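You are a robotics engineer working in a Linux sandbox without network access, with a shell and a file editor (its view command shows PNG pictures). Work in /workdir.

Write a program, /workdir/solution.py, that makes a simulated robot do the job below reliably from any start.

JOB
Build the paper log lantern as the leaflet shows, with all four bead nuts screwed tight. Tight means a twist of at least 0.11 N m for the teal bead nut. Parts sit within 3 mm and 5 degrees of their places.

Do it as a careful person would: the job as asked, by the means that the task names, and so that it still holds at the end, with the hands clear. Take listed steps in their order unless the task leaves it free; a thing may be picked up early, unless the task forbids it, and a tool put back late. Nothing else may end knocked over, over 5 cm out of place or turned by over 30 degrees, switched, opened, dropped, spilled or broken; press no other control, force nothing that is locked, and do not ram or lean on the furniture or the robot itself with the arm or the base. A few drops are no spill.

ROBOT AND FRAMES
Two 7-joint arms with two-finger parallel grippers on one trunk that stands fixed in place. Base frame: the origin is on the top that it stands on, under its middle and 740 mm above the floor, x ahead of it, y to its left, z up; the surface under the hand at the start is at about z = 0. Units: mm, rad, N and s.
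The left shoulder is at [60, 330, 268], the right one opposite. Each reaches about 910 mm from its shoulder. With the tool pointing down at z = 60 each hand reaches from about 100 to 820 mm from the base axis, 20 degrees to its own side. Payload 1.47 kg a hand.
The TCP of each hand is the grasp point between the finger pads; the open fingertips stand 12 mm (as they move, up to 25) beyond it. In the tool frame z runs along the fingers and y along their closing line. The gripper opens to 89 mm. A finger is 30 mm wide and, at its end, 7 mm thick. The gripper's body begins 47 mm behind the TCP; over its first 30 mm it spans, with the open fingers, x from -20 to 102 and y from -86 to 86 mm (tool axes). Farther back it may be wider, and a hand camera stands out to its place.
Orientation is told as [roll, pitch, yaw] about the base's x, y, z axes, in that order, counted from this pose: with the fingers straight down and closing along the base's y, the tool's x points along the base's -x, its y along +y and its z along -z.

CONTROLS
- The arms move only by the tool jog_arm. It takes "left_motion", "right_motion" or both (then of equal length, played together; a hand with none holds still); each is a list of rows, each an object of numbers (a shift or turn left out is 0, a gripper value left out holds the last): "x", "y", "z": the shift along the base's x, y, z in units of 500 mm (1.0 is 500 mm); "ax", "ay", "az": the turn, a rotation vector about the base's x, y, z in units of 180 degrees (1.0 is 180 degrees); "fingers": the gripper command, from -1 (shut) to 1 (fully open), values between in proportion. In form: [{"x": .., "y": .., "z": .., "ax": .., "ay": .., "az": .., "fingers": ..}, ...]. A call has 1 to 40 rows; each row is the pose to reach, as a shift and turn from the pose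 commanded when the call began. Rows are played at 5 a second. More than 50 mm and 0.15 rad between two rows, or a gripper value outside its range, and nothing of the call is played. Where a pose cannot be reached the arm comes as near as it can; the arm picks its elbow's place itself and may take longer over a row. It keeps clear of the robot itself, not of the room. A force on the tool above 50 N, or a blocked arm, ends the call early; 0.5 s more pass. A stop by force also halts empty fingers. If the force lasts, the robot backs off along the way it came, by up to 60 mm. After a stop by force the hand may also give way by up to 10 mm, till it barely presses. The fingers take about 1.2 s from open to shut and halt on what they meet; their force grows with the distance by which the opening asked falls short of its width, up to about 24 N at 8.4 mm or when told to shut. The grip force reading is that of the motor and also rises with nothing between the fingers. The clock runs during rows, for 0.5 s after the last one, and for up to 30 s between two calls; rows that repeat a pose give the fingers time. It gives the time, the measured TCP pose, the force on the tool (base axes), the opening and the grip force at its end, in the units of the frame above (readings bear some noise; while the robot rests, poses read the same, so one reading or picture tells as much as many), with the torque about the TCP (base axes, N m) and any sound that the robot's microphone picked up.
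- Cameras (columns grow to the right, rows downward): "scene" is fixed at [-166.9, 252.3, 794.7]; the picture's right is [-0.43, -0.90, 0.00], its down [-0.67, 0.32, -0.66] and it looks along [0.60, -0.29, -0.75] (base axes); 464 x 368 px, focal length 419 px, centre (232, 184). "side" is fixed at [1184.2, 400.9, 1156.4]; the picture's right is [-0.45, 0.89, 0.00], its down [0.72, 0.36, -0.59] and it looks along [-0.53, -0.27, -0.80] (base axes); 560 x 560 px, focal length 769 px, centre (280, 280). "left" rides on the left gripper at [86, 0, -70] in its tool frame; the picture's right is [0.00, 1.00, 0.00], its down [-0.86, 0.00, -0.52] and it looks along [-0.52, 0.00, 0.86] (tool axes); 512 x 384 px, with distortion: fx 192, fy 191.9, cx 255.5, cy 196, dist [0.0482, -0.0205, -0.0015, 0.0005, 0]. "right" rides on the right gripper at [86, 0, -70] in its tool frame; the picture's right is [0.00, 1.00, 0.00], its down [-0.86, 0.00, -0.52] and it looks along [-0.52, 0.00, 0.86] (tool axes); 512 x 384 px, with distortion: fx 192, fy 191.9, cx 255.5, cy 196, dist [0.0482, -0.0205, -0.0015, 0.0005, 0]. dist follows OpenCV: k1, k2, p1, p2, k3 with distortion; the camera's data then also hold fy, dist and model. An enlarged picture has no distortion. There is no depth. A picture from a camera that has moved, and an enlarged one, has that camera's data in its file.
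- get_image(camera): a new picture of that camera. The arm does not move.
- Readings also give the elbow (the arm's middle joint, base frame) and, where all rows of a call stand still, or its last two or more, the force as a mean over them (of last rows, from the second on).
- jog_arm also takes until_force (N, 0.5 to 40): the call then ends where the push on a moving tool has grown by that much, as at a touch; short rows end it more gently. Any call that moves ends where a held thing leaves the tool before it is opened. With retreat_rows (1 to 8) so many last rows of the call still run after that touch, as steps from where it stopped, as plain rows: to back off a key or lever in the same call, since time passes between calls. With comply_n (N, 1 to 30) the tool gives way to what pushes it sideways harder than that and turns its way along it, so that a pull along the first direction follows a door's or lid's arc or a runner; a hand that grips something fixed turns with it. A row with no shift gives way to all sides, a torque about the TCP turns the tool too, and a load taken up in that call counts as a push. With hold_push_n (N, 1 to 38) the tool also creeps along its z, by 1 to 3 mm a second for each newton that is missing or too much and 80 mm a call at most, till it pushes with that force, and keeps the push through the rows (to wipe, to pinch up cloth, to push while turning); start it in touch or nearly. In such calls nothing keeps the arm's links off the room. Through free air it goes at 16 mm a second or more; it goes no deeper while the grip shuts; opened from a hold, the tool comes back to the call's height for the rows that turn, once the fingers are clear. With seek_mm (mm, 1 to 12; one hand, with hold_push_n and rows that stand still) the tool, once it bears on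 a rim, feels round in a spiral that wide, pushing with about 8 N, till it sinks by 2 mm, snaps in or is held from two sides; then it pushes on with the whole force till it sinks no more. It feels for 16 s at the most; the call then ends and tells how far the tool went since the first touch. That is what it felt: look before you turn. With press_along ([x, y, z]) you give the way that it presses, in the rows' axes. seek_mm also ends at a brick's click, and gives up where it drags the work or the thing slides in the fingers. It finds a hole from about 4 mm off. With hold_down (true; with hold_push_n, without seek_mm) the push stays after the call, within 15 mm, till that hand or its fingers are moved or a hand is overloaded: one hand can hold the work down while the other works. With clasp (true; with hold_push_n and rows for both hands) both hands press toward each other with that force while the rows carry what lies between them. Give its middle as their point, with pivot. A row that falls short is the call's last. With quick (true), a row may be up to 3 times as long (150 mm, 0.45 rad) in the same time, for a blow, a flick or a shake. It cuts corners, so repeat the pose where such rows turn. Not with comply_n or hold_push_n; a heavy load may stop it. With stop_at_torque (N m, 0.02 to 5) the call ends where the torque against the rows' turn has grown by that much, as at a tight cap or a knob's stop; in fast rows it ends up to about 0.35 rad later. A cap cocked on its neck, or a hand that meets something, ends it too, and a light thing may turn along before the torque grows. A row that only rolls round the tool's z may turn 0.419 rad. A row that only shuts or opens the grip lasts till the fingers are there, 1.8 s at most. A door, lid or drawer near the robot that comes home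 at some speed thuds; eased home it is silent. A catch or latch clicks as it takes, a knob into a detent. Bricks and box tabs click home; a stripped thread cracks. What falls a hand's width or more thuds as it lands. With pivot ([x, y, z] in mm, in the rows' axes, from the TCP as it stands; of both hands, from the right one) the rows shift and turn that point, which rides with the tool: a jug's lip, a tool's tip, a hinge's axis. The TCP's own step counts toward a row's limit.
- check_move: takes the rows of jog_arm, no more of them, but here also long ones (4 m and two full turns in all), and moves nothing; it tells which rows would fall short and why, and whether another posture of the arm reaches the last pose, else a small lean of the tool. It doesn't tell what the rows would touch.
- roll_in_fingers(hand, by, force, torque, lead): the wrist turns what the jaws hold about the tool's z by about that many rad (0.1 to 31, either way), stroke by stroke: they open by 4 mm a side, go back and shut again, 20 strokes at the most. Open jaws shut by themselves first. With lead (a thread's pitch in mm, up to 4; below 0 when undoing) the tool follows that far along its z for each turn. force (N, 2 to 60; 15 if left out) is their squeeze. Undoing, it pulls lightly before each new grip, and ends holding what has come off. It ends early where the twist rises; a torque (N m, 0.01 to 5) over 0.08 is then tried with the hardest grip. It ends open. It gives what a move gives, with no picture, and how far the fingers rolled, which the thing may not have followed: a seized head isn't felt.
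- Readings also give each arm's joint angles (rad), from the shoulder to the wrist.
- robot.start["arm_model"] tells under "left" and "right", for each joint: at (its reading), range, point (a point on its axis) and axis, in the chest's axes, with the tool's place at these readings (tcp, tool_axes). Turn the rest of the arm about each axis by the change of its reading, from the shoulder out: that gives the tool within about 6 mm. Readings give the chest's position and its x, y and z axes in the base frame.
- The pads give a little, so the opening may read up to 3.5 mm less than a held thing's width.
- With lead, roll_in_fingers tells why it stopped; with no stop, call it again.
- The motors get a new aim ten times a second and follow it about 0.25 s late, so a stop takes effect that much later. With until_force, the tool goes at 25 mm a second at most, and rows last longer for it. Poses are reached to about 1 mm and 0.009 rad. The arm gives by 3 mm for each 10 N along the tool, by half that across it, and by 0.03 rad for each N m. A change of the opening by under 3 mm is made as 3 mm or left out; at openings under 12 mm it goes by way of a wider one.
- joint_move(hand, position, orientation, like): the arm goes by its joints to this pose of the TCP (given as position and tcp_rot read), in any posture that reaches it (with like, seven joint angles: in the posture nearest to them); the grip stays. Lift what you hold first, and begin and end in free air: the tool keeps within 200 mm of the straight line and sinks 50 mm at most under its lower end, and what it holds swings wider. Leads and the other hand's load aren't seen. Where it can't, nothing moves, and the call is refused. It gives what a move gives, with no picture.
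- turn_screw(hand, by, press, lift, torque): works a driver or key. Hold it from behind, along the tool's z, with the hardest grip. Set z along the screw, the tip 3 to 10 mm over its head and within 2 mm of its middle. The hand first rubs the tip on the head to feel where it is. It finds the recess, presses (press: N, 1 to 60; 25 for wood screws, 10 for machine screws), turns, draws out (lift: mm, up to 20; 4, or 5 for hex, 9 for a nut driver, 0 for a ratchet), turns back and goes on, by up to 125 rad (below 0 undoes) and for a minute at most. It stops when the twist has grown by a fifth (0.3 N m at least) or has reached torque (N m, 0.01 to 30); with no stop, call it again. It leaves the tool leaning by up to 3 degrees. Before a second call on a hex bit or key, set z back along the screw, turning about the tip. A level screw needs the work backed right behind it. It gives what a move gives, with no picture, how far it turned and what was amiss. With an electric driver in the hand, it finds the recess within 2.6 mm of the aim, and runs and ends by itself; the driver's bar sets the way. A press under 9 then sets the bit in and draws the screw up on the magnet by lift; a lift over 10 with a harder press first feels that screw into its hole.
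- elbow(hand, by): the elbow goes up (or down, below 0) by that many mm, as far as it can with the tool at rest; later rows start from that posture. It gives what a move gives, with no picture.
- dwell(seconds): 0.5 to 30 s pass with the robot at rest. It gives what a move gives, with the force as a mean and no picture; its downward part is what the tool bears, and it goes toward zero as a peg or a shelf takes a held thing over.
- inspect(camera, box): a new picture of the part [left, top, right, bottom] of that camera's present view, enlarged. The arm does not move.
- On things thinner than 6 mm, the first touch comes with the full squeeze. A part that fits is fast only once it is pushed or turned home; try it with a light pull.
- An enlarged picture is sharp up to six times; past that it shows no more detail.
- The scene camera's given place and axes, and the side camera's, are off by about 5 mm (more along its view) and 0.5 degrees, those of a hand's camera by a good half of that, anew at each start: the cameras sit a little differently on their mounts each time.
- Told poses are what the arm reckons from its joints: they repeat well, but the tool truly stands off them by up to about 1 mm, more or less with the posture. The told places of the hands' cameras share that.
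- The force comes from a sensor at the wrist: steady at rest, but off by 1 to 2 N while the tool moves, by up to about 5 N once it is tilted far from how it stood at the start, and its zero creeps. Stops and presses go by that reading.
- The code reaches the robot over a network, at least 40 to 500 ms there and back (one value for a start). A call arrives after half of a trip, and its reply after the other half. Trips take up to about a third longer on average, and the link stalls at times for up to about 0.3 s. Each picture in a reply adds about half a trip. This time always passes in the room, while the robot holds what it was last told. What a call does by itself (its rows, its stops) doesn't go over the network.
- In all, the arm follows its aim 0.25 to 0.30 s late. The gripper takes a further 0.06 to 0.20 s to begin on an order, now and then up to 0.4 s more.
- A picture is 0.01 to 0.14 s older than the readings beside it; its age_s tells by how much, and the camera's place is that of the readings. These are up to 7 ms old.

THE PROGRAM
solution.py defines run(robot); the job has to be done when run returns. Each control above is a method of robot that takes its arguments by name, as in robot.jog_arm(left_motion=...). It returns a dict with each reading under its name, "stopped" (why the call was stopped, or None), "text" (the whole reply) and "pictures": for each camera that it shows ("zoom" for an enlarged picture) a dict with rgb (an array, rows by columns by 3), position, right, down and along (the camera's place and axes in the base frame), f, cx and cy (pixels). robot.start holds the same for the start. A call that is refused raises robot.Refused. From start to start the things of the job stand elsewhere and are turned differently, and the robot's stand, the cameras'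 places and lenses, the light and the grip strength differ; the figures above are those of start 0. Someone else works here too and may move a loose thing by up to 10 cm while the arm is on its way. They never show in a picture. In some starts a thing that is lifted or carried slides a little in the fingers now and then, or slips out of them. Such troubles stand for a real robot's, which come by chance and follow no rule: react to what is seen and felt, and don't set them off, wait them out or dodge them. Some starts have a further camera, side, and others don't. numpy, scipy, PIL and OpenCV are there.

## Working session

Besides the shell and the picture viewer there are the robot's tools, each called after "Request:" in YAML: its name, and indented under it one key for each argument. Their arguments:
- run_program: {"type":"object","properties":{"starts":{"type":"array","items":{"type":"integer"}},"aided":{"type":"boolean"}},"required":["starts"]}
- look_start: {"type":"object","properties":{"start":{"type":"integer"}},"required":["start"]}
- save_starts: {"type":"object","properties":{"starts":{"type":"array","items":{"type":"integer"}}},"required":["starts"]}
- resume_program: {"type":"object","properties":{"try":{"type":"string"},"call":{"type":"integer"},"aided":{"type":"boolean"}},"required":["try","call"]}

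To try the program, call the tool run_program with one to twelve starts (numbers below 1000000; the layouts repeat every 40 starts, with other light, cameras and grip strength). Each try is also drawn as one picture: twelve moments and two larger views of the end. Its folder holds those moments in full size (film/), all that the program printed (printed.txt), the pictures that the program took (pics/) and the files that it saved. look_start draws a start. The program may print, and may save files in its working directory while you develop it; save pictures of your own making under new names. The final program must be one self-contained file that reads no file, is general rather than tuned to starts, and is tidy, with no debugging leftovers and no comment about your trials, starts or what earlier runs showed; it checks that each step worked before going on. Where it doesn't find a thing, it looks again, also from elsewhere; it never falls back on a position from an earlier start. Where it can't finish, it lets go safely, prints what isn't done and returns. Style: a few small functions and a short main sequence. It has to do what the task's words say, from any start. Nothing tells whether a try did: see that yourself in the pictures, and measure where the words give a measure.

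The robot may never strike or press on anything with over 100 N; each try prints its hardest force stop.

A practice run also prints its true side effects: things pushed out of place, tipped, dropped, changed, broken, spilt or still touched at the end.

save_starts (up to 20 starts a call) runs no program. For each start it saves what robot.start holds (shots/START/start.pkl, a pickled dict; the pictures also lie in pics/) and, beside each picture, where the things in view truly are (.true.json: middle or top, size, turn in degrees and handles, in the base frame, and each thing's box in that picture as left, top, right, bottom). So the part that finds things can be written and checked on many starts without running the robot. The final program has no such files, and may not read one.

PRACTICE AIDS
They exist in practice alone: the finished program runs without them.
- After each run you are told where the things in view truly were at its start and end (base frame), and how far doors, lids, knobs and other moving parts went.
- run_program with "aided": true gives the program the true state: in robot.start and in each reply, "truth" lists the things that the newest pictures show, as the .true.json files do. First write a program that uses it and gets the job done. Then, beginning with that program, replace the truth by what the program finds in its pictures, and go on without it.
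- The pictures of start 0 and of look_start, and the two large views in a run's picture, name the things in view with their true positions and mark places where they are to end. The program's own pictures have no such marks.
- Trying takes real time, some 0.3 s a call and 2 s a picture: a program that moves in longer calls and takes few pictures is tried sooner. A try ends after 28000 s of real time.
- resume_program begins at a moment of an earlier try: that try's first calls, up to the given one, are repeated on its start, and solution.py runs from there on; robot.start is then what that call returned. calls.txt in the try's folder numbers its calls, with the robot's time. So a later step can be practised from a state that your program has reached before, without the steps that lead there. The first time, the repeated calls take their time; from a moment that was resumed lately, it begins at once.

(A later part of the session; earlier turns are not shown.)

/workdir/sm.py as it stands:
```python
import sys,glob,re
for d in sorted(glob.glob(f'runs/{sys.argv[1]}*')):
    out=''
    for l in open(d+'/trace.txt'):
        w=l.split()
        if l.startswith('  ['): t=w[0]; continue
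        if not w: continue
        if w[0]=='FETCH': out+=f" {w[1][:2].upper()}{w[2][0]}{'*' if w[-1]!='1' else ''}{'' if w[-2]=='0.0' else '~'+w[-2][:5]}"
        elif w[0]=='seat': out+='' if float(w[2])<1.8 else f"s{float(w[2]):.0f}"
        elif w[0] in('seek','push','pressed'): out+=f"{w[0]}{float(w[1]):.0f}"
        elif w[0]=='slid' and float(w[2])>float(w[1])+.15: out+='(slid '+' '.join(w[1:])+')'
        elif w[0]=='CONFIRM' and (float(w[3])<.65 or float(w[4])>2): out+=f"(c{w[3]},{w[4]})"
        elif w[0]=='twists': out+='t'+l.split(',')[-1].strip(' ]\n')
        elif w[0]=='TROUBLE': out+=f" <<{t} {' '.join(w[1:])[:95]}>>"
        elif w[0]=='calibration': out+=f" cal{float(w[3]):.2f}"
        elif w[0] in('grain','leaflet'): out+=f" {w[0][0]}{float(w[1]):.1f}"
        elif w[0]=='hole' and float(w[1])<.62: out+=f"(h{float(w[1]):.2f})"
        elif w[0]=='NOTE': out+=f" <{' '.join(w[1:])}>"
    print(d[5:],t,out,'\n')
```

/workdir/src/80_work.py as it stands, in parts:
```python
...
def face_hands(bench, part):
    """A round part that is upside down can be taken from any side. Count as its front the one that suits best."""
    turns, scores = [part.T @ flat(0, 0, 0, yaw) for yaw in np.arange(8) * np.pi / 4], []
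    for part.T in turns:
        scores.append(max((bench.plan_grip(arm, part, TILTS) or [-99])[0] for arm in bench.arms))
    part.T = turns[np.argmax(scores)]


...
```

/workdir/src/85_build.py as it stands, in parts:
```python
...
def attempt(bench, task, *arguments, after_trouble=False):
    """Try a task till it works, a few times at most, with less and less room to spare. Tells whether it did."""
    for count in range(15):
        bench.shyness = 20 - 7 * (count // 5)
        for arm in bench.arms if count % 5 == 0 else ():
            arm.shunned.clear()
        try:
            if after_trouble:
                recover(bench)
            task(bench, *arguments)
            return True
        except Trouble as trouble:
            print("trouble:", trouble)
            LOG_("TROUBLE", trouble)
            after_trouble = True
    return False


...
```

Request:
run_program:
  starts: [2017,2021,2031,169,3000,3012,3031,2049,2045,2048,2051,2042]
  aided: true

```text
start 2017: the program ran to its end; ended at 1303 s after 722 calls; force stops 0; side effects: none; picture: runs/046_start2017/film.png
truly, at the start (base frame, mm): lantern base middle [457.0, 126.0, 48.0], turned -108.0 degrees; battery tea light middle [682.0, 46.0, 18.0], turned 81.0 degrees; red card shade middle [75.0, -161.0, 30.0], turned -114.0 degrees; gold paper log middle [466.0, -14.0, 8.0], turned 160.0 degrees; gold paper log middle [561.0, -154.0, 8.0], turned 94.0 degrees; brown paper log middle [343.0, 51.0, 8.0], turned -86.0 degrees; brown paper log middle [262.0, 143.0, 8.0], turned 54.0 degrees; gold paper log middle [710.0, -183.0, 8.0], turned 171.0 degrees; gold paper log middle [791.0, 84.0, 8.0], turned 30.0 degrees; brown paper log middle [231.0, -193.0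, 8.0], turned 1.0 degrees; brown paper log middle [229.0, -57.0, 8.0], turned -115.0 degrees; lantern top frame middle [438.0, -152.0, 30.0], turned -108.0 degrees; teal bead nut middle [640.0, -27.0, 11.0], turned 48.0 degrees; teal bead nut middle [577.0, -14.0, 11.0], turned -1.0 degrees; teal bead nut middle [106.0, 32.0, 11.0], turned -70.0 degrees; teal bead nut middle [214.0, 41.0, 11.0], turned 62.0 degrees
truly, at the end (base frame, mm): lantern base middle [434.0, 150.0, 48.0], turned -113.0 degrees; battery tea light middle [434.0, 149.0, 32.0], turned 73.0 degrees; red card shade middle [435.0, 149.0, 44.0], turned -78.0 degrees; gold paper log middle [392.0, 168.0, 22.0], turned -113.0 degrees; gold paper log middle [391.0, 168.0, 54.0], turned -113.0 degrees; brown paper log middle [416.0, 106.0, 38.0], turned -23.0 degrees; brown paper log middle [453.0, 193.0, 38.0], turned -23.0 degrees; gold paper log middle [478.0, 131.0, 22.0], turned -113.0 degrees; gold paper log middle [477.0, 131.0, 54.0], turned 67.0 degrees; brown paper log middle [453.0, 193.0, 70.0], turned -24.0 degrees; brown paper log middle [415.0, 106.0, 70.0], turned -24.0 degrees; lantern top frame middle [434.0, 149.0, 108.0], turned -114.0 degrees; teal bead nut middle [459.0, 88.0, 95.0], turned 51.0 degrees; teal bead nut middle [410.0, 211.0, 95.0], turned -172.0 degrees; teal bead nut middle [496.0, 174.0, 95.0], turned -35.0 degrees; teal bead nut middle [373.0, 125.0, 95.0], turned 22.0 degrees
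trouble: the gold log is out of this hand's reach
trouble: the fingers did not shut on the gold log
trouble: the gold log is gone from its place
trouble: the brown log is out of this hand's reach
the lantern is built

start 2021: the program ran to its end; ended at 1602 s after 853 calls; force stops 0; side effects: none; picture: runs/046_start2021/film.png
truly, at the start (base frame, mm): lantern base middle [230.0, 272.0, 48.0], turned -133.0 degrees; battery tea light middle [546.0, 249.0, 18.0], turned -21.0 degrees; red card shade middle [255.0, 58.0, 30.0], turned 48.0 degrees; gold paper log middle [676.0, 291.0, 8.0], turned -118.0 degrees; gold paper log middle [356.0, 356.0, 8.0], turned -44.0 degrees; brown paper log middle [166.0, 135.0, 8.0], turned 117.0 degrees; brown paper log middle [248.0, -158.0, 8.0], turned 157.0 degrees; gold paper log middle [483.0, 239.0, 8.0], turned 135.0 degrees; gold paper log middle [462.0, 539.0, 8.0], turned 167.0 degrees; brown paper log middle [141.0, 15.0, 8.0], turned -42.0 degrees; brown paper log middle [86.0, -80.0, 8.0], turned -89.0 degrees; lantern top frame middle [407.0, 104.0, 30.0], turned 134.0 degrees; teal bead nut middle [386.0, 235.0, 11.0], turned 136.0 degrees; teal bead nut middle [328.0, -24.0, 11.0], turned 51.0 degrees; teal bead nut middle [48.0, 146.0, 11.0], turned 123.0 degrees; teal bead nut middle [136.0, -173.0, 11.0], turned -51.0 degrees
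truly, at the end (base frame, mm): lantern base middle [563.0, 385.0, 48.0], turned -125.0 degrees; battery tea light middle [563.0, 385.0, 32.0], turned -11.0 degrees; red card shade middle [563.0, 386.0, 44.0], turned 104.0 degrees; gold paper log middle [601.0, 358.0, 54.0], turned -126.0 degrees; gold paper log middle [525.0, 412.0, 54.0], turned -125.0 degrees; brown paper log middle [536.0, 348.0, 70.0], turned 145.0 degrees; brown paper log middle [536.0, 347.0, 38.0], turned 145.0 degrees; gold paper log middle [602.0, 359.0, 22.0], turned -125.0 degrees; gold paper log middle [524.0, 413.0, 22.0], turned -125.0 degrees; brown paper log middle [589.0, 424.0, 38.0], turned -35.0 degrees; brown paper log middle [590.0, 424.0, 70.0], turned -35.0 degrees; lantern top frame middle [562.0, 387.0, 108.0], turned -125.0 degrees; teal bead nut middle [574.0, 320.0, 95.0], turned 141.0 degrees; teal bead nut middle [551.0, 451.0, 95.0], turned 102.0 degrees; teal bead nut middle [628.0, 397.0, 95.0], turned -124.0 degrees; teal bead nut middle [497.0, 374.0, 95.0], turned 26.0 degrees
trouble: the hand did not get to its place (stopped in row 8 (left hand): the held thing left the tool; the commanded pose is now the measured one)
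trouble: the brown log lies otherwise than it seemed
trouble: the hand did not get to its place (stopped in row 10 (right hand): the held thing left the tool; the commanded pose is now the measured one)
the lantern is built

start 2031: the program ran to its end; ended at 1352 s after 787 calls; force stops 0; side effects: none; picture: runs/046_start2031/film.png
truly, at the start (base frame, mm): lantern base middle [184.0, -29.0, 48.0], turned 162.0 degrees; battery tea light middle [473.0, -168.0, 18.0], turned -74.0 degrees; red card shade middle [440.0, -303.0, 30.0], turned -171.0 degrees; gold paper log middle [409.0, 50.0, 8.0], turned 9.0 degrees; gold paper log middle [293.0, 313.0, 8.0], turned 134.0 degrees; brown paper log middle [173.0, -167.0, 8.0], turned -14.0 degrees; brown paper log middle [276.0, -220.0, 8.0], turned 0.0 degrees; gold paper log middle [188.0, 152.0, 8.0], turned 28.0 degrees; gold paper log middle [137.0, 231.0, 8.0], turned -11.0 degrees; brown paper log middle [190.0, -288.0, 8.0], turned 170.0 degrees; brown paper log middle [328.0, -360.0, 8.0], turned -87.0 degrees; lantern top frame middle [463.0, -58.0, 30.0], turned -95.0 degrees; teal bead nut middle [400.0, 162.0, 11.0], turned 32.0 degrees; teal bead nut middle [316.0, -68.0, 11.0], turned -118.0 degrees; teal bead nut middle [221.0, -342.0, 11.0], turned 10.0 degrees; teal bead nut middle [364.0, -469.0, 11.0], turned -5.0 degrees
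truly, at the end (base frame, mm): lantern base middle [181.0, -18.0, 48.0], turned 176.0 degrees; battery tea light middle [181.0, -17.0, 32.0], turned 28.0 degrees; red card shade middle [181.0, -18.0, 44.0], turned -99.0 degrees; gold paper log middle [178.0, -65.0, 54.0], turned -4.0 degrees; gold paper log middle [178.0, -65.0, 22.0], turned 176.0 degrees; brown paper log middle [227.0, -21.0, 38.0], turned 86.0 degrees; brown paper log middle [133.0, -14.0, 38.0], turned -94.0 degrees; gold paper log middle [184.0, 28.0, 22.0], turned -4.0 degrees; gold paper log middle [184.0, 28.0, 54.0], turned -4.0 degrees; brown paper log middle [134.0, -15.0, 70.0], turned 86.0 degrees; brown paper log middle [227.0, -21.0, 70.0], turned 86.0 degrees; lantern top frame middle [180.0, -19.0, 108.0], turned 176.0 degrees; teal bead nut middle [131.0, -62.0, 95.0], turned -86.0 degrees; teal bead nut middle [231.0, 25.0, 95.0], turned -129.0 degrees; teal bead nut middle [137.0, 32.0, 95.0], turned 20.0 degrees; teal bead nut middle [224.0, -68.0, 95.0], turned 115.0 degrees
trouble: the fingers did not shut on the gold log
trouble: the hand did not get to its place (stopped in row 10 (left hand): the held thing left the tool; the commanded pose is now the measured one)
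the lantern is built

start 169: the program ran to its end; ended at 1178 s after 705 calls; force stops 0; side effects: none; picture: runs/046_start169/film.png
truly, at the start (base frame, mm): lantern base middle [321.0, 267.0, 48.0], turned -136.0 degrees; battery tea light middle [520.0, 463.0, 18.0], turned -21.0 degrees; red card shade middle [121.0, -53.0, 30.0], turned 67.0 degrees; gold paper log middle [400.0, 342.0, 8.0], turned -43.0 degrees; gold paper log middle [416.0, 390.0, 8.0], turned -46.0 degrees; brown paper log middle [196.0, 137.0, 8.0], turned -51.0 degrees; brown paper log middle [247.0, -83.0, 8.0], turned -127.0 degrees; gold paper log middle [432.0, 457.0, 8.0], turned 132.0 degrees; gold paper log middle [544.0, 205.0, 8.0], turned -88.0 degrees; brown paper log middle [251.0, 398.0, 8.0], turned -122.0 degrees; brown paper log middle [41.0, 155.0, 8.0], turned -163.0 degrees; lantern top frame middle [433.0, 119.0, 30.0], turned -36.0 degrees; teal bead nut middle [584.0, 299.0, 11.0], turned -71.0 degrees; teal bead nut middle [494.0, 296.0, 11.0], turned -160.0 degrees; teal bead nut middle [333.0, 60.0, 11.0], turned -69.0 degrees; teal bead nut middle [202.0, 20.0, 11.0], turned 123.0 degrees
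truly, at the end (base frame, mm): lantern base middle [320.0, 275.0, 48.0], turned -149.0 degrees; battery tea light middle [321.0, 275.0, 32.0], turned -80.0 degrees; red card shade middle [321.0, 275.0, 44.0], turned 98.0 degrees; gold paper log middle [344.0, 235.0, 54.0], turned -149.0 degrees; gold paper log middle [296.0, 315.0, 54.0], turned -149.0 degrees; brown paper log middle [360.0, 299.0, 38.0], turned -60.0 degrees; brown paper log middle [280.0, 250.0, 38.0], turned -59.0 degrees; gold paper log middle [296.0, 316.0, 22.0], turned 31.0 degrees; gold paper log middle [345.0, 235.0, 22.0], turned -150.0 degrees; brown paper log middle [360.0, 299.0, 70.0], turned 120.0 degrees; brown paper log middle [280.0, 251.0, 70.0], turned 121.0 degrees; lantern top frame middle [320.0, 276.0, 108.0], turned 31.0 degrees; teal bead nut middle [304.0, 210.0, 95.0], turned -126.0 degrees; teal bead nut middle [385.0, 258.0, 95.0], turned -109.0 degrees; teal bead nut middle [337.0, 339.0, 95.0], turned -49.0 degrees; teal bead nut middle [256.0, 291.0, 95.0], turned 109.0 degrees
the lantern is built

start 3000: the program ran to its end; ended at 1753 s after 800 calls; force stops 0; side effects: none; picture: runs/046_start3000/film.png
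truly, at the start (base frame, mm): lantern base middle [436.0, 95.0, 48.0], turned -93.0 degrees; battery tea light middle [690.0, -94.0, 18.0], turned -56.0 degrees; red card shade middle [376.0, -111.0, 30.0], turned -133.0 degrees; gold paper log middle [564.0, 28.0, 8.0], turned -86.0 degrees; gold paper log middle [629.0, 29.0, 8.0], turned -91.0 degrees; brown paper log middle [330.0, 27.0, 8.0], turned -89.0 degrees; brown paper log middle [262.0, 27.0, 8.0], turned -63.0 degrees; gold paper log middle [685.0, 80.0, 8.0], turned -91.0 degrees; gold paper log middle [800.0, 130.0, 8.0], turned 32.0 degrees; brown paper log middle [286.0, -117.0, 8.0], turned -117.0 degrees; brown paper log middle [142.0, -10.0, 8.0], turned 153.0 degrees; lantern top frame middle [510.0, -139.0, 30.0], turned -76.0 degrees; teal bead nut middle [631.0, -76.0, 11.0], turned -13.0 degrees; teal bead nut middle [638.0, 140.0, 11.0], turned 149.0 degrees; teal bead nut middle [376.0, 204.0, 11.0], turned 128.0 degrees; teal bead nut middle [98.0, -123.0, 11.0], turned 178.0 degrees
truly, at the end (base frame, mm): lantern base middle [436.0, 95.0, 48.0], turned -93.0 degrees; battery tea light middle [690.0, -94.0, 18.0], turned -56.0 degrees; red card shade middle [376.0, -111.0, 30.0], turned -133.0 degrees; gold paper log middle [564.0, 28.0, 8.0], turned -86.0 degrees; gold paper log middle [629.0, 29.0, 8.0], turned -91.0 degrees; brown paper log middle [330.0, 27.0, 8.0], turned -89.0 degrees; brown paper log middle [262.0, 27.0, 8.0], turned -63.0 degrees; gold paper log middle [685.0, 80.0, 8.0], turned -91.0 degrees; gold paper log middle [800.0, 130.0, 8.0], turned 32.0 degrees; brown paper log middle [286.0, -117.0, 8.0], turned -117.0 degrees; brown paper log middle [142.0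, -10.0, 8.0], turned 153.0 degrees; lantern top frame middle [510.0, -139.0, 30.0], turned -76.0 degrees; teal bead nut middle [462.0, 255.0, 11.0], turned 15.0 degrees; teal bead nut middle [638.0, 140.0, 11.0], turned 149.0 degrees; teal bead nut middle [382.0, 212.0, 11.0], turned 121.0 degrees; teal bead nut middle [98.0, -123.0, 11.0], turned 178.0 degrees
trouble: the bead nut lies otherwise than it seemed
trouble: the bead nut lies otherwise than it seemed
trouble: the bead nut lies otherwise than it seemed
trouble: the bead nut lies otherwise than it seemed
trouble: joint_move was refused: it found no way there; nothing moved
trouble: the hand did not get to its place (stopped in row 5 (right hand): the held thing left the tool; the commanded pose is now the measured one)
trouble: the bead nut lies otherwise than it seemed
trouble: the bead nut lies otherwise than it seemed
trouble: the bead nut lies otherwise than it seemed
trouble: the bead nut lies otherwise than it seemed
trouble: the bead nut lies otherwise than it seemed
trouble: the bead nut lies otherwise than it seemed
trouble: the bead nut lies otherwise than it seemed
trouble: the hand did not get to its place (stopped in row 6 (right hand): the held thing left the tool; the commanded pose is now the measured one)
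trouble: the bead nut lies otherwise than it seemed
trouble: the bead nut lies otherwise than it seemed
trouble: the bead nut lies otherwise than it seemed
trouble: the bead nut lies otherwise than it seemed
trouble: the bead nut lies otherwise than it seemed
trouble: the bead nut lies otherwise than it seemed
trouble: the bead nut lies otherwise than it seemed
trouble: the bead nut lies otherwise than it seemed
trouble: the bead nut lies otherwise than it seemed

start 3012: the program ran to its end; ended at 1327 s after 650 calls; force stops 0; side effects: none; picture: runs/046_start3012/film.png
truly, at the start (base frame, mm): lantern base middle [407.0, 153.0, 48.0], turned -40.0 degrees; battery tea light middle [305.0, -6.0, 18.0], turned 3.0 degrees; red card shade middle [552.0, -160.0, 30.0], turned -89.0 degrees; gold paper log middle [698.0, 161.0, 8.0], turned -58.0 degrees; gold paper log middle [694.0, -206.0, 8.0], turned -132.0 degrees; brown paper log middle [109.0, -46.0, 8.0], turned -74.0 degrees; brown paper log middle [252.0, 110.0, 8.0], turned -96.0 degrees; gold paper log middle [554.0, 104.0, 8.0], turned 118.0 degrees; gold paper log middle [681.0, 23.0, 8.0], turned -169.0 degrees; brown paper log middle [225.0, -126.0, 8.0], turned 41.0 degrees; brown paper log middle [169.0, 69.0, 8.0], turned -82.0 degrees; lantern top frame middle [440.0, -110.0, 30.0], turned 3.0 degrees; teal bead nut middle [559.0, -50.0, 11.0], turned 150.0 degrees; teal bead nut middle [511.0, 0.0, 11.0], turned -27.0 degrees; teal bead nut middle [408.0, -221.0, 11.0], turned 87.0 degrees; teal bead nut middle [329.0, -85.0, 11.0], turned 177.0 degrees
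truly, at the end (base frame, mm): lantern base middle [407.0, 153.0, 48.0], turned -40.0 degrees; battery tea light middle [305.0, -6.0, 18.0], turned 3.0 degrees; red card shade middle [552.0, -160.0, 30.0], turned -89.0 degrees; gold paper log middle [698.0, 161.0, 8.0], turned -58.0 degrees; gold paper log middle [694.0, -206.0, 8.0], turned -132.0 degrees; brown paper log middle [109.0, -46.0, 8.0], turned -74.0 degrees; brown paper log middle [252.0, 110.0, 8.0], turned -96.0 degrees; gold paper log middle [554.0, 104.0, 8.0], turned 118.0 degrees; gold paper log middle [681.0, 23.0, 8.0], turned -169.0 degrees; brown paper log middle [225.0, -126.0, 8.0], turned 41.0 degrees; brown paper log middle [169.0, 69.0, 8.0], turned -82.0 degrees; lantern top frame middle [440.0, -110.0, 30.0], turned 3.0 degrees; teal bead nut middle [582.0, 303.0, 11.0], turned 162.0 degrees; teal bead nut middle [532.0, 79.0, 11.0], turned -31.0 degrees; teal bead nut middle [408.0, -221.0, 11.0], turned 87.0 degrees; teal bead nut middle [290.0, -169.0, 11.0], turned -90.0 degrees
trouble: the hand did not get to its place (stopped in row 11 (right hand): the held thing left the tool; the commanded pose is now the measured one)
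trouble: the bead nut lies otherwise than it seemed
trouble: the bead nut lies otherwise than it seemed
trouble: the bead nut lies otherwise than it seemed
trouble: the bead nut lies otherwise than it seemed
trouble: the bead nut lies otherwise than it seemed
trouble: the hand did not get to its place (stopped in row 11 (left hand): the held thing left the tool; the commanded pose is now the measured one)
trouble: the bead nut lies otherwise than it seemed
trouble: the bead nut lies otherwise than it seemed
trouble: the bead nut lies otherwise than it seemed
trouble: the bead nut lies otherwise than it seemed
trouble: the bead nut lies otherwise than it seemed
trouble: the bead nut lies otherwise than it seemed
trouble: joint_move was refused: it found no way there; nothing moved

start 3031: the program ran to its end; ended at 1174 s after 619 calls; force stops 0; side effects: none; picture: runs/046_start3031/film.png
truly, at the start (base frame, mm): lantern base middle [184.0, -29.0, 48.0], turned 162.0 degrees; battery tea light middle [473.0, -168.0, 18.0], turned -74.0 degrees; red card shade middle [440.0, -303.0, 30.0], turned -171.0 degrees; gold paper log middle [409.0, 50.0, 8.0], turned 9.0 degrees; gold paper log middle [293.0, 313.0, 8.0], turned 134.0 degrees; brown paper log middle [173.0, -167.0, 8.0], turned -14.0 degrees; brown paper log middle [276.0, -220.0, 8.0], turned 0.0 degrees; gold paper log middle [188.0, 152.0, 8.0], turned 28.0 degrees; gold paper log middle [137.0, 231.0, 8.0], turned -11.0 degrees; brown paper log middle [190.0, -288.0, 8.0], turned 170.0 degrees; brown paper log middle [328.0, -360.0, 8.0], turned -87.0 degrees; lantern top frame middle [463.0, -58.0, 30.0], turned -95.0 degrees; teal bead nut middle [400.0, 162.0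, 11.0], turned 32.0 degrees; teal bead nut middle [316.0, -68.0, 11.0], turned -118.0 degrees; teal bead nut middle [221.0, -342.0, 11.0], turned 10.0 degrees; teal bead nut middle [364.0, -469.0, 11.0], turned -5.0 degrees
truly, at the end (base frame, mm): lantern base middle [184.0, -29.0, 48.0], turned 162.0 degrees; battery tea light middle [473.0, -168.0, 18.0], turned -74.0 degrees; red card shade middle [440.0, -303.0, 30.0], turned -171.0 degrees; gold paper log middle [409.0, 50.0, 8.0], turned 9.0 degrees; gold paper log middle [293.0, 313.0, 8.0], turned 134.0 degrees; brown paper log middle [173.0, -167.0, 8.0], turned -14.0 degrees; brown paper log middle [276.0, -220.0, 8.0], turned 0.0 degrees; gold paper log middle [188.0, 152.0, 8.0], turned 28.0 degrees; gold paper log middle [137.0, 231.0, 8.0], turned -11.0 degrees; brown paper log middle [190.0, -288.0, 8.0], turned 170.0 degrees; brown paper log middle [328.0, -360.0, 8.0], turned -87.0 degrees; lantern top frame middle [463.0, -58.0, 30.0], turned -95.0 degrees; teal bead nut middle [308.0, 84.0, 12.0], turned 175.0 degrees; teal bead nut middle [327.0, -102.0, 11.0], turned -48.0 degrees; teal bead nut middle [221.0, -342.0, 11.0], turned 10.0 degrees; teal bead nut middle [364.0, -469.0, 11.0], turned -5.0 degrees
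trouble: joint_move was refused: it found no way there; nothing moved
trouble: joint_move was refused: it found no way there; nothing moved
trouble: the bead nut lies otherwise than it seemed
trouble: the bead nut lies otherwise than it seemed
trouble: the bead nut lies otherwise than it seemed
trouble: the bead nut lies otherwise than it seemed
trouble: the bead nut lies otherwise than it seemed
trouble: the bead nut lies otherwise than it seemed
trouble: the bead nut lies otherwise than it seemed
trouble: the bead nut lies otherwise than it seemed
trouble: the bead nut lies otherwise than it seemed
trouble: the bead nut lies otherwise than it seemed
trouble: the bead nut lies otherwise than it seemed
trouble: the bead nut lies otherwise than it seemed
trouble: the bead nut lies otherwise than it seemed

start 2049: the program ran to its end; ended at 1293 s after 673 calls; force stops 0; side effects: none; picture: runs/046_start2049/film.png
truly, at the start (base frame, mm): lantern base middle [321.0, 267.0, 48.0], turned -136.0 degrees; battery tea light middle [520.0, 463.0, 18.0], turned -21.0 degrees; red card shade middle [121.0, -53.0, 30.0], turned 67.0 degrees; gold paper log middle [400.0, 342.0, 8.0], turned -43.0 degrees; gold paper log middle [416.0, 390.0, 8.0], turned -46.0 degrees; brown paper log middle [196.0, 137.0, 8.0], turned -51.0 degrees; brown paper log middle [247.0, -83.0, 8.0], turned -127.0 degrees; gold paper log middle [432.0, 457.0, 8.0], turned 132.0 degrees; gold paper log middle [544.0, 205.0, 8.0], turned -88.0 degrees; brown paper log middle [251.0, 398.0, 8.0], turned -122.0 degrees; brown paper log middle [41.0, 155.0, 8.0], turned -163.0 degrees; lantern top frame middle [433.0, 119.0, 30.0], turned -36.0 degrees; teal bead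 nut middle [584.0, 299.0, 11.0], turned -71.0 degrees; teal bead nut middle [494.0, 296.0, 11.0], turned -160.0 degrees; teal bead nut middle [333.0, 60.0, 11.0], turned -69.0 degrees; teal bead nut middle [202.0, 20.0, 11.0], turned 123.0 degrees
truly, at the end (base frame, mm): lantern base middle [325.0, 272.0, 48.0], turned -135.0 degrees; battery tea light middle [325.0, 272.0, 32.0], turned -66.0 degrees; red card shade middle [325.0, 272.0, 44.0], turned 113.0 degrees; gold paper log middle [357.0, 239.0, 54.0], turned -135.0 degrees; gold paper log middle [292.0, 305.0, 54.0], turned -135.0 degrees; brown paper log middle [358.0, 305.0, 38.0], turned -46.0 degrees; brown paper log middle [291.0, 239.0, 38.0], turned -45.0 degrees; gold paper log middle [292.0, 306.0, 22.0], turned 45.0 degrees; gold paper log middle [357.0, 239.0, 22.0], turned -135.0 degrees; brown paper log middle [357.0, 305.0, 70.0], turned 134.0 degrees; brown paper log middle [291.0, 240.0, 70.0], turned 135.0 degrees; lantern top frame middle [325.0, 272.0, 108.0], turned 44.0 degrees; teal bead nut middle [258.0, 273.0, 95.0], turned -95.0 degrees; teal bead nut middle [324.0, 206.0, 95.0], turned 168.0 degrees; teal bead nut middle [325.0, 339.0, 95.0], turned -34.0 degrees; teal bead nut middle [391.0, 272.0, 95.0], turned 174.0 degrees
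the lantern is built

start 2045: the program ran to its end; ended at 1148 s after 699 calls; force stops 0; side effects: none; picture: runs/046_start2045/film.png
truly, at the start (base frame, mm): lantern base middle [303.0, 203.0, 48.0], turned 59.0 degrees; battery tea light middle [549.0, 267.0, 18.0], turned -68.0 degrees; red card shade middle [277.0, -61.0, 30.0], turned 40.0 degrees; gold paper log middle [364.0, 339.0, 8.0], turned -35.0 degrees; gold paper log middle [610.0, 413.0, 8.0], turned -45.0 degrees; brown paper log middle [254.0, 46.0, 8.0], turned -41.0 degrees; brown paper log middle [62.0, 208.0, 8.0], turned 27.0 degrees; gold paper log middle [647.0, 245.0, 8.0], turned 47.0 degrees; gold paper log middle [445.0, 328.0, 8.0], turned 136.0 degrees; brown paper log middle [111.0, 110.0, 8.0], turned 13.0 degrees; brown paper log middle [156.0, -42.0, 8.0], turned -55.0 degrees; lantern top frame middle [414.0, 81.0, 30.0], turned -135.0 degrees; teal bead nut middle [476.0, 235.0, 11.0], turned 163.0 degrees; teal bead nut middle [488.0, 398.0, 11.0], turned -135.0 degrees; teal bead nut middle [230.0, -10.0, 11.0], turned -24.0 degrees; teal bead nut middle [60.0, -64.0, 11.0], turned 53.0 degrees
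truly, at the end (base frame, mm): lantern base middle [300.0, 222.0, 48.0], turned 53.0 degrees; battery tea light middle [301.0, 222.0, 32.0], turned -90.0 degrees; red card shade middle [301.0, 221.0, 44.0], turned 63.0 degrees; gold paper log middle [263.0, 250.0, 54.0], turned -127.0 degrees; gold paper log middle [338.0, 193.0, 22.0], turned -127.0 degrees; brown paper log middle [329.0, 259.0, 38.0], turned -37.0 degrees; gold paper log middle [263.0, 250.0, 22.0], turned 53.0 degrees; gold paper log middle [338.0, 194.0, 54.0], turned 53.0 degrees; brown paper log middle [272.0, 184.0, 70.0], turned -37.0 degrees; brown paper log middle [273.0, 184.0, 38.0], turned -37.0 degrees; lantern top frame middle [300.0, 222.0, 108.0], turned -127.0 degrees; teal bead nut middle [310.0, 156.0, 95.0], turned -126.0 degrees; teal bead nut middle [235.0, 212.0, 95.0], turned 124.0 degrees; teal bead nut middle [291.0, 287.0, 95.0], turned 15.0 degrees; teal bead nut middle [366.0, 231.0, 95.0], turned 107.0 degrees
the lantern is built

start 2048: the program ran to its end; ended at 1410 s after 799 calls; force stops 0; side effects: none; picture: runs/046_start2048/film.png
truly, at the start (base frame, mm): lantern base middle [272.0, -150.0, 48.0], turned -90.0 degrees; battery tea light middle [146.0, -118.0, 18.0], turned -28.0 degrees; red card shade middle [557.0, -455.0, 30.0], turned 6.0 degrees; gold paper log middle [320.0, 2.0, 8.0], turned 77.0 degrees; gold paper log middle [414.0, 105.0, 8.0], turned -106.0 degrees; brown paper log middle [276.0, -506.0, 8.0], turned -176.0 degrees; brown paper log middle [296.0, -306.0, 8.0], turned 17.0 degrees; gold paper log middle [197.0, 39.0, 8.0], turned -89.0 degrees; gold paper log middle [517.0, 74.0, 8.0],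 turned 87.0 degrees; brown paper log middle [234.0, -375.0, 8.0], turned 5.0 degrees; brown paper log middle [225.0, -434.0, 8.0], turned -16.0 degrees; lantern top frame middle [437.0, -87.0, 30.0], turned 7.0 degrees; teal bead nut middle [256.0, 116.0, 11.0], turned 90.0 degrees; teal bead nut middle [138.0, 52.0, 11.0], turned 113.0 degrees; teal bead nut middle [366.0, -406.0, 11.0], turned -24.0 degrees; teal bead nut middle [491.0, -314.0, 11.0], turned -53.0 degrees
truly, at the end (base frame, mm): lantern base middle [269.0, -142.0, 48.0], turned -101.0 degrees; red card shade middle [270.0, -142.0, 44.0], turned 25.0 degrees; gold paper log middle [223.0, -134.0, 54.0], turned 80.0 degrees; gold paper log middle [315.0, -151.0, 54.0], turned -101.0 degrees; brown paper log middle [278.0, -96.0, 38.0], turned 169.0 degrees; brown paper log middle [260.0, -188.0, 38.0], turned -11.0 degrees; gold paper log middle [223.0, -133.0, 22.0], turned -101.0 degrees; gold paper log middle [316.0, -150.0, 22.0], turned 79.0 degrees; brown paper log middle [278.0, -96.0, 70.0], turned -11.0 degrees; brown paper log middle [260.0, -188.0, 70.0], turned -11.0 degrees; lantern top frame middle [269.0, -141.0, 108.0], turned 79.0 degrees; teal bead nut middle [324.0, -104.0, 95.0], turned 52.0 degrees; teal bead nut middle [231.0, -87.0, 95.0], turned 121.0 degrees; teal bead nut middle [214.0, -180.0, 95.0], turned -8.0 degrees; teal bead nut middle [307.0, -197.0, 95.0], turned -46.0 degrees
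trouble: the fingers did not shut on the brown log
trouble: the hand did not get to its place (stopped in row 7 (right hand): the held thing left the tool; the commanded pose is now the measured one)
trouble: the bead nut lies otherwise than it seemed
trouble: the bead nut lies otherwise than it seemed
the lantern is built

start 2051: the program ran to its end; ended at 1515 s after 780 calls; force stops 0; side effects: none; picture: runs/046_start2051/film.png
truly, at the start (base frame, mm): lantern base middle [222.0, -121.0, 48.0], turned -93.0 degrees; battery tea light middle [367.0, -234.0, 18.0], turned 85.0 degrees; red card shade middle [443.0, -234.0, 30.0], turned -74.0 degrees; gold paper log middle [219.0, 29.0, 8.0], turned -4.0 degrees; gold paper log middle [301.0, 106.0, 8.0], turned -31.0 degrees; brown paper log middle [236.0, -224.0, 8.0], turned 3.0 degrees; brown paper log middle [226.0, -270.0, 8.0], turned 0.0 degrees; gold paper log middle [70.0, 152.0, 8.0], turned -86.0 degrees; gold paper log middle [433.0, 83.0, 8.0], turned -76.0 degrees; brown paper log middle [409.0, -356.0, 8.0], turned -32.0 degrees; brown paper log middle [178.0, -455.0, 8.0], turned 145.0 degrees; lantern top frame middle [385.0, -100.0, 30.0], turned -90.0 degrees; teal bead nut middle [388.0, 213.0, 11.0], turned -120.0 degrees; teal bead nut middle [140.0, 197.0, 11.0], turned -153.0 degrees; teal bead nut middle [192.0, -337.0, 11.0], turned -31.0 degrees; teal bead nut middle [285.0, -328.0, 11.0], turned 111.0 degrees
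truly, at the end (base frame, mm): lantern base middle [217.0, -126.0, 48.0], turned -100.0 degrees; battery tea light middle [217.0, -126.0, 32.0], turned 121.0 degrees; red card shade middle [218.0, -125.0, 44.0], turned -40.0 degrees; gold paper log middle [170.0, -118.0, 22.0], turned -99.0 degrees; gold paper log middle [171.0, -117.0, 54.0], turned -100.0 degrees; brown paper log middle [225.0, -80.0, 38.0], turned -10.0 degrees; brown paper log middle [209.0, -171.0, 70.0], turned -10.0 degrees; gold paper log middle [263.0, -133.0, 54.0], turned -100.0 degrees; gold paper log middle [263.0, -133.0, 22.0], turned -100.0 degrees; brown paper log middle [209.0, -172.0, 38.0], turned -10.0 degrees; brown paper log middle [225.0, -80.0, 70.0], turned 170.0 degrees; lantern top frame middle [217.0, -125.0, 108.0], turned -100.0 degrees; teal bead nut middle [179.0, -71.0, 95.0], turned 45.0 degrees; teal bead nut middle [271.0, -87.0, 95.0], turned -49.0 degrees; teal bead nut middle [163.0, -164.0, 95.0], turned -46.0 degrees; teal bead nut middle [256.0, -180.0, 95.0], turned 157.0 degrees
trouble: the arm did not get to its place (stopped (left hand): the held thing left the tool; the commanded pose is now the measured one)
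the lantern is built

start 2042: the program ran to its end; ended at 1538 s after 786 calls; force stops 0; side effects: none; picture: runs/046_start2042/film.png
truly, at the start (base frame, mm): lantern base middle [291.0, -268.0, 48.0], turned 39.0 degrees; battery tea light middle [30.0, -188.0, 18.0], turned -151.0 degrees; red card shade middle [583.0, -528.0, 30.0], turned -116.0 degrees; gold paper log middle [242.0, -77.0, 8.0], turned 44.0 degrees; gold paper log middle [158.0, -371.0, 8.0], turned -127.0 degrees; brown paper log middle [383.0, -383.0, 8.0], turned 68.0 degrees; brown paper log middle [353.0, -536.0, 8.0], turned 37.0 degrees; gold paper log middle [276.0, 53.0, 8.0], turned -123.0 degrees; gold paper log middle [125.0, -228.0, 8.0], turned 76.0 degrees; brown paper log middle [628.0, -396.0, 8.0], turned -139.0 degrees; brown paper log middle [488.0, -407.0, 8.0], turned 60.0 degrees; lantern top frame middle [441.0, -147.0, 30.0], turned -40.0 degrees; teal bead nut middle [178.0, -53.0, 11.0], turned -34.0 degrees; teal bead nut middle [308.0, -8.0, 11.0], turned 128.0 degrees; teal bead nut middle [588.0, -369.0, 11.0], turned 69.0 degrees; teal bead nut middle [481.0, -574.0, 11.0], turned 136.0 degrees
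truly, at the end (base frame, mm): lantern base middle [439.0, -708.0, 48.0], turned -38.0 degrees; battery tea light middle [439.0, -707.0, 32.0], turned -156.0 degrees; red card shade middle [439.0, -708.0, 44.0], turned -153.0 degrees; gold paper log middle [410.0, -745.0, 22.0], turned -38.0 degrees; gold paper log middle [411.0, -745.0, 54.0], turned -38.0 degrees; brown paper log middle [475.0, -737.0, 70.0], turned 52.0 degrees; brown paper log middle [475.0, -736.0, 38.0], turned 52.0 degrees; gold paper log middle [468.0, -671.0, 22.0], turned 142.0 degrees; gold paper log middle [467.0, -670.0, 54.0], turned 142.0 degrees; brown paper log middle [402.0, -679.0, 70.0], turned -128.0 degrees; brown paper log middle [401.0, -679.0, 38.0], turned 53.0 degrees; lantern top frame middle [439.0, -707.0, 108.0], turned 142.0 degrees; teal bead nut middle [447.0, -774.0, 95.0], turned -178.0 degrees; teal bead nut middle [373.0, -716.0, 95.0], turned 8.0 degrees; teal bead nut middle [430.0, -642.0, 95.0], turned -1.0 degrees; teal bead nut middle [505.0, -699.0, 95.0], turned 139.0 degrees
the lantern is built
```

```bash
cd /workdir; for s in 3000 3012 3031; do echo == $s; grep -h "NOTE\|TROUBLE" runs/046_start$s/trace.txt | grep -v "lies otherwise" | cut -c1-90 | sed 's/NOTE //; s/3.141592653589793/pi/' | tr '\n' ';' | sed 's/toppled/\n toppled/g'; echo; done; python sm.py 046_start[12]
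```

```text
== 3000

 toppled [158];set 1.57 2 [90];set 1.57 2 [0];set 0.0 2 [0];
 toppled [90];TROUBLE joint_move was refused: it found no way there; nothing moved;TROUBLE the hand did not get to its place (stopped in row 5 (right hand): the held thing l;set 0.0 5 [0];
 toppled [180];set 2.18 1 [158];set 1.57 1 [90];set 1.57 1 [0];set 0.0 1 [0];
 toppled [180];set 2.18 3 [159];TROUBLE the hand did not get to its place (stopped in row 6 (right hand): the held thing l;set 1.57 3 [0];set 0.0 3 [0];
 toppled [125];set 2.18 2 [90];set 1.57 2 [0];set 0.0 2 [0];
 toppled [158];set 1.57 4 [180];set 2.18 4 [90, 0];set 1.57 4 [0, 0];set 0.0 4 [0, 0];
 toppled [159, 0];set pi 3 [90];set 1.57 3 [0];set 0.0 3 [0];
== 3012
TROUBLE the hand did not get to its place (stopped in row 11 (right hand): the held thing ;
 toppled [159, 0];set 1.57 2 [90];set 1.57 2 [0];set 0.0 2 [0];
 toppled [122];set 2.18 5 [125, 0];set 2.18 5 [0, 0];set 0.0 5 [0, 0];
 toppled [90, 0];set 1.57 1 [0];set 0.0 1 [0];TROUBLE the hand did not get to its place (stopped in row 11 (left hand): the held thing l;
 toppled [122];set 2.18 3 [90];set 1.57 3 [0];set 0.0 3 [0];
 toppled [125];set 2.18 2 [90];set 1.57 2 [0];set 0.0 2 [0];
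 toppled [124];set 2.18 4 [0];set 0.0 4 [0];
 toppled [90];TROUBLE joint_move was refused: it found no way there; nothing moved;set 0.0 3 [0];
== 3031
TROUBLE joint_move was refused: it found no way there; nothing moved;TROUBLE joint_move was refused: it found no way there; nothing moved;
 toppled [158];set 1.57 2 [125];set 2.18 2 [90];set 1.57 2 [0];set 0.0 2 [0];
 toppled [125];set 2.18 5 [0];set 0.0 5 [0];
 toppled [125];set 2.18 1 [90];set 1.57 1 [0];set 0.0 1 [0];
 toppled [90];set 1.57 3 [0];set 0.0 3 [0];
 toppled [159];set 1.57 2 [90];set 1.57 2 [0];set 0.0 2 [0];
 toppled [90];set 1.57 4 [0];set 0.0 4 [0];
 toppled [90];set 1.57 3 [0];set 0.0 3 [0];
046_start169 [1178.0]  l6.1 cal0.85 cal0.80 LIl g2.1 SHl GOl GOl BRl BRl GOl GOl BRr BRl* BRl FRl NUls4seek-1t0.21 NUlt0.25 NUrs5seek-0t0.2 NUls4seek-0t0.27 

046_start2017 [1303.2]  l5.7 cal0.86 cal0.83 LIls3seek0 g1.8 SHl* SHl GOls18seek-11 GOl <<[293.8] the gold log is out of this hand's reach>> GOr BRr BRr GOr GOr* GOr <<[506.1] the fingers did not shut on the gold log>> GOr <<[513.1] the gold log is gone from its place>>(c0.46,1.6) GOr BRr <<[587.6] the brown log is out of this hand's reach>> BRl BRl FRl NUls4seek0t0.24 NUlt0.22 NUls4seek-0t0.21 NUlt0.26 

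046_start2021 [1602.4]  l5.7 cal0.88 cal0.90 LIl g2.2 SHl(slid 0.53 0.95 [-2.8 -0.2 -3.9]) GOl GOl BRls18push-0 BRl GOl GOl* GOl BRr* BRl BRl* <<[667.4] the hand did not get to its place (stopped in row 8 (left hand): the held thing left the tool; >>(c0.49,3.7) BRl <<[707.9] the brown log lies otherwise than it seemed>> BRl*~-0.79 BRl FRl NUls4seek-0t0.29 NUls5seek-0t0.2 NUls4seek-0t0.21 NUr* <<[1358.7] the hand did not get to its place (stopped in row 10 (right hand): the held thing left the tool>>(c0.11,1.7)(c0.11,3.5)(c0.11,4.6) NUr* NUls5seek-0t0.23 

046_start2031 [1352.3]  l6.9 cal0.86 cal0.88 LIr g0.4 SHr GOrs8push1 GOr BRl BRl GOl GOr* <<[392.4] the fingers did not shut on the gold log>> GOr* GOr BRr BRl* BRl FRl NUl <<[644.1] the hand did not get to its place (stopped in row 10 (left hand): the held thing left the tool;>>(c0.22,2.6)(c0.22,4.0)(c0.09,2.6) NUls4seek-0t0.2 NUls3seek-1t0.23 NUrs4seek-0t0.33 NUl* NUlt0.22 

046_start2042 [1538.1]  l7.0 cal0.83 cal0.87 LIl* LIrs3seek-0 g3.2 SHr GOr GOr BRr BRr GOl* GOr GOl* GOr BRr BRr FRr NUrs4seek-0t0.24 NUrs3seek-1t0.23 NUrt0.25 NUr(slid 0.79 0.97 [ 1.2 -0.7 1. ])s4seek-1t0.24 

046_start2045 [1148.1]  l6.0 cal0.88 cal0.76 LIl g2.2 SHl GOls18push1 GOl BRl BRl GOl GOl BRr BRr* BRr FRr NUrt0.22 NUlt0.25 NUlt0.26 NUl* NUlt0.24 

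046_start2048 [1409.8]  l6.5 cal0.86 cal0.88 LIls3seek0 g0.4 SHr GOr GOr BRl BRr GOr GOr BRr* BRr <<[505.7] the fingers did not shut on the brown log>> BRrs19seek-11 BRr* BRr FRr NUr <<[678.7] the hand did not get to its place (stopped in row 7 (right hand): the held thing left the tool;>>(c0.17,3.5)(c0.15,4.0)(c0.13,1.0) NUr(slid 0.83 1.0 [1.1 0.7 1.6])s4seek-0t0.26 NUrs4seek-0t0.21 NUr <<[1021.2] the bead nut lies otherwise than it seemed>> NUrs5seek-0t0.26 NUr*~2.18 NUr <<[1227.6] the bead nut lies otherwise than it seemed>> NUr*~1.57 NUrt0.22 

046_start2049 [1292.7]  l5.2 cal0.84 cal0.86 LIl g2.0 SHl GOls6push0 GOl BRls18push0 BRl GOl GOl BRr BRl* BRl FRl NUl(slid 0.77 1.0 [ 0.1 -0.5 1.7])s4seek-1t0.22 NUlt0.2 NUlt0.25 NUlt0.24 

046_start2051 [1515.3]  l6.5 cal0.82 cal0.83 LIrs4seek0 g0.5 SHr GOr GOr BRr BRl GOl GOr* GOr BRl* BRl BRr* BRr FRr NUr(slid 0.77 1.0 [-0.5 0.4 1. ])t0.25 NUlt0.2 NUl* <<[1110.9] the arm did not get to its place (stopped (left hand): the held thing left the tool; the comman>>(c0.2,4.0)(c0.24,5.3)(c0.2,1.9) NUls4seek-0t0.22 NUr* NUr(slid 0.38 1.0 [0.7 0.6 3.3])s4seek0t0.21 
```

```bash
cd /workdir && python - <<'E'
def sub(f,a,b,n=1):
    s=open('src/'+f).read(); assert s.count(a)==n,(f,a,s.count(a)); open('src/'+f,'w').write(s.replace(a,b))
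sub('80_work.py','''    for part.T in turns:
        scores''','''    for T in turns:
        part.T = T
        scores''')
sub('85_build.py','''    """Try a task till it works, a few times at most, with less and less room to spare. Tells whether it did."""''',
'''    """Try a task till it works, 15 times at most, with less and less room to spare. Tells whether it did."""''')
E
./final.sh && awk 'length>120' final.py; python -m pyflakes final.py 2>/dev/null; grep -n "LOG_\|TRACE\|SHOW\|open(\|import " final.py; diff final_A.py final.py; wc -l final.py
```

```text
7:import cv2
8:import numpy as np
9:from scipy.ndimage import binary_fill_holes, percentile_filter
10:from scipy.optimize import least_squares
11:from scipy.spatial.distance import cdist
12:from scipy.spatial.transform import Rotation
88:LOG_BODY = np.vstack([bar(6.1, (-62.8, 62.8), (-2.8, 2.8), (6.1, 9.9)), bar(4.9, (-64, 64), (-2.8, 2.8), (6.1, 9.9))])
96:    "gold": [LOG_BODY],
97:    "brown": [LOG_BODY],
234,236c234,238
<     grid = block(line, line, np.linspace(-turn, turn, int(turn * 200) | 1) * 100 * (turn > 0))
<     index = np.clip(((grid @ slopes + 2 * reach) / 0.2).round().astype(int), 0, strength.shape[1] - 1)
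<     x, y, yaw = grid[strength[np.arange(len(points)), index].sum(1).argmax()]
---
>     grid, scores = block(line, line, np.linspace(-turn, turn, int(turn * 200) | 1) * 100 * (turn > 0)), []
>     for some in np.array_split(grid, len(grid) // 500 + 1):
>         index = np.clip(((some @ slopes + 2 * reach) / 0.2).round().astype(int), 0, strength.shape[1] - 1)
>         scores.append(strength[np.arange(len(points)), index].sum(1))
>     x, y, yaw = grid[np.concatenate(scores).argmax()]
759c761
<         beyond = min(13, (middle[2] - 1.5 - 16 * np.sin(tilt)) / np.cos(tilt))
---
>         beyond = min(7 if part.kind == "nut" else 13, (middle[2] - 1.5 - 16 * np.sin(tilt)) / np.cos(tilt))
765,767c767,771
<     """The pose in the tool that, set level on the table, turns a toppled part back as far as the hand can lean."""
<     lean = np.arctan2(G[1, 2], -G[2, 2])
<     back = pose(turn=(-np.clip(part.roll, lean - 1, lean + 1), 0, 0))
---
>     """The pose in the tool that, set level on the table, turns a toppled part back as far as the hand can lean.
>     One that would tip over again from there is only turned onto its side."""
>     left = max(0.0, part.roll - np.arctan2(G[1, 2], -G[2, 2]) - 1)
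>     steady = left < np.arctan2(GRIPS[part.kind][0] / 2, middle_of(part.kind)[2]) - 0.1
>     back = pose(turn=((left if steady else max(left, 1.57)) - part.roll, 0, 0))
787a792
>         self.shyness = 20   # the gap that an arm keeps from the robot itself
812,813c817,818
<         return np.min([clearance(hands, obstacles), ball_clearance(coarse, np.vstack([other, arm.column])) - 20,
<                        clearance(arms[:, 3:], obstacles) - 10, ball_clearance(arms, other) - 28], 0)
---
>         own = np.minimum(ball_clearance(coarse, np.vstack([other, arm.column])), ball_clearance(arms, other) - 8)
>         return np.min([clearance(hands, obstacles), clearance(arms[:, 3:], obstacles) - 10, own - self.shyness], 0)
1080c1085
<     return flat(*T[:3, 3], -np.pi / 2) if roll == np.pi else T, share, roll
---
>     return flat(*T[:3, 3], yaw_of(part.T)) if roll == np.pi else T, share, roll
1172c1177
<                    for sink, give in ((0, 0.08), (0, 1), (3, 1), (6, 1), (9, 1), (12, 1)))
---
>                    for sink, give in [(0, 0.08)] + [(sink, 1) for sink in (0, 3, -3, 6, -6, 9, 12)])
1357a1363,1371
> def face_hands(bench, part):
>     """A round part that is upside down can be taken from any side. Count as its front the one that suits best."""
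>     turns, scores = [part.T @ flat(0, 0, 0, yaw) for yaw in np.arange(8) * np.pi / 4], []
>     for T in turns:
>         part.T = T
>         scores.append(max((bench.plan_grip(arm, part, TILTS) or [-99])[0] for arm in bench.arms))
>     part.T = turns[np.argmax(scores)]
> 
> 
1366a1381,1383
>         for part in parts:
>             if part.roll == np.pi:
>                 face_hands(bench, part)
1404c1421
<     seated = release + (3.0 if step.kind == "nut" else 1.8)
---
>     rim, seated = (release + 1.2, release + 3) if step.kind == "nut" else (entry - 1.8, release + 1.8)
1407c1424
<     if abs(height_of_load(arm) - entry - 1) < 2.8:
---
>     if rim < height_of_load(arm) < entry + 3.8:
1410c1427
<     if seated < height_of_load(arm) < entry - 1.8:
---
>     if seated < height_of_load(arm) < rim:
1622,1623c1639,1641
<     """Try a task till it works, a few times at most. Tells whether it did."""
<     for count in range(10):
---
>     """Try a task till it works, 15 times at most, with less and less room to spare. Tells whether it did."""
>     for count in range(15):
>         bench.shyness = 20 - 7 * (count // 5)
1661 final.py
```

```bash
cd /workdir && cp final.py solution.py && cp final.py final_B.py && md5sum solution.py && ls runs | sed 's/.*start//' | sort -n | uniq | awk '$1>=200 && $1<1000' | tr '\n' ' '
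```

```text
72542e94630ac211bdb0505fb053ed01  solution.py
200 201 202 203 204 205 206 207 208 209 210 211 
```

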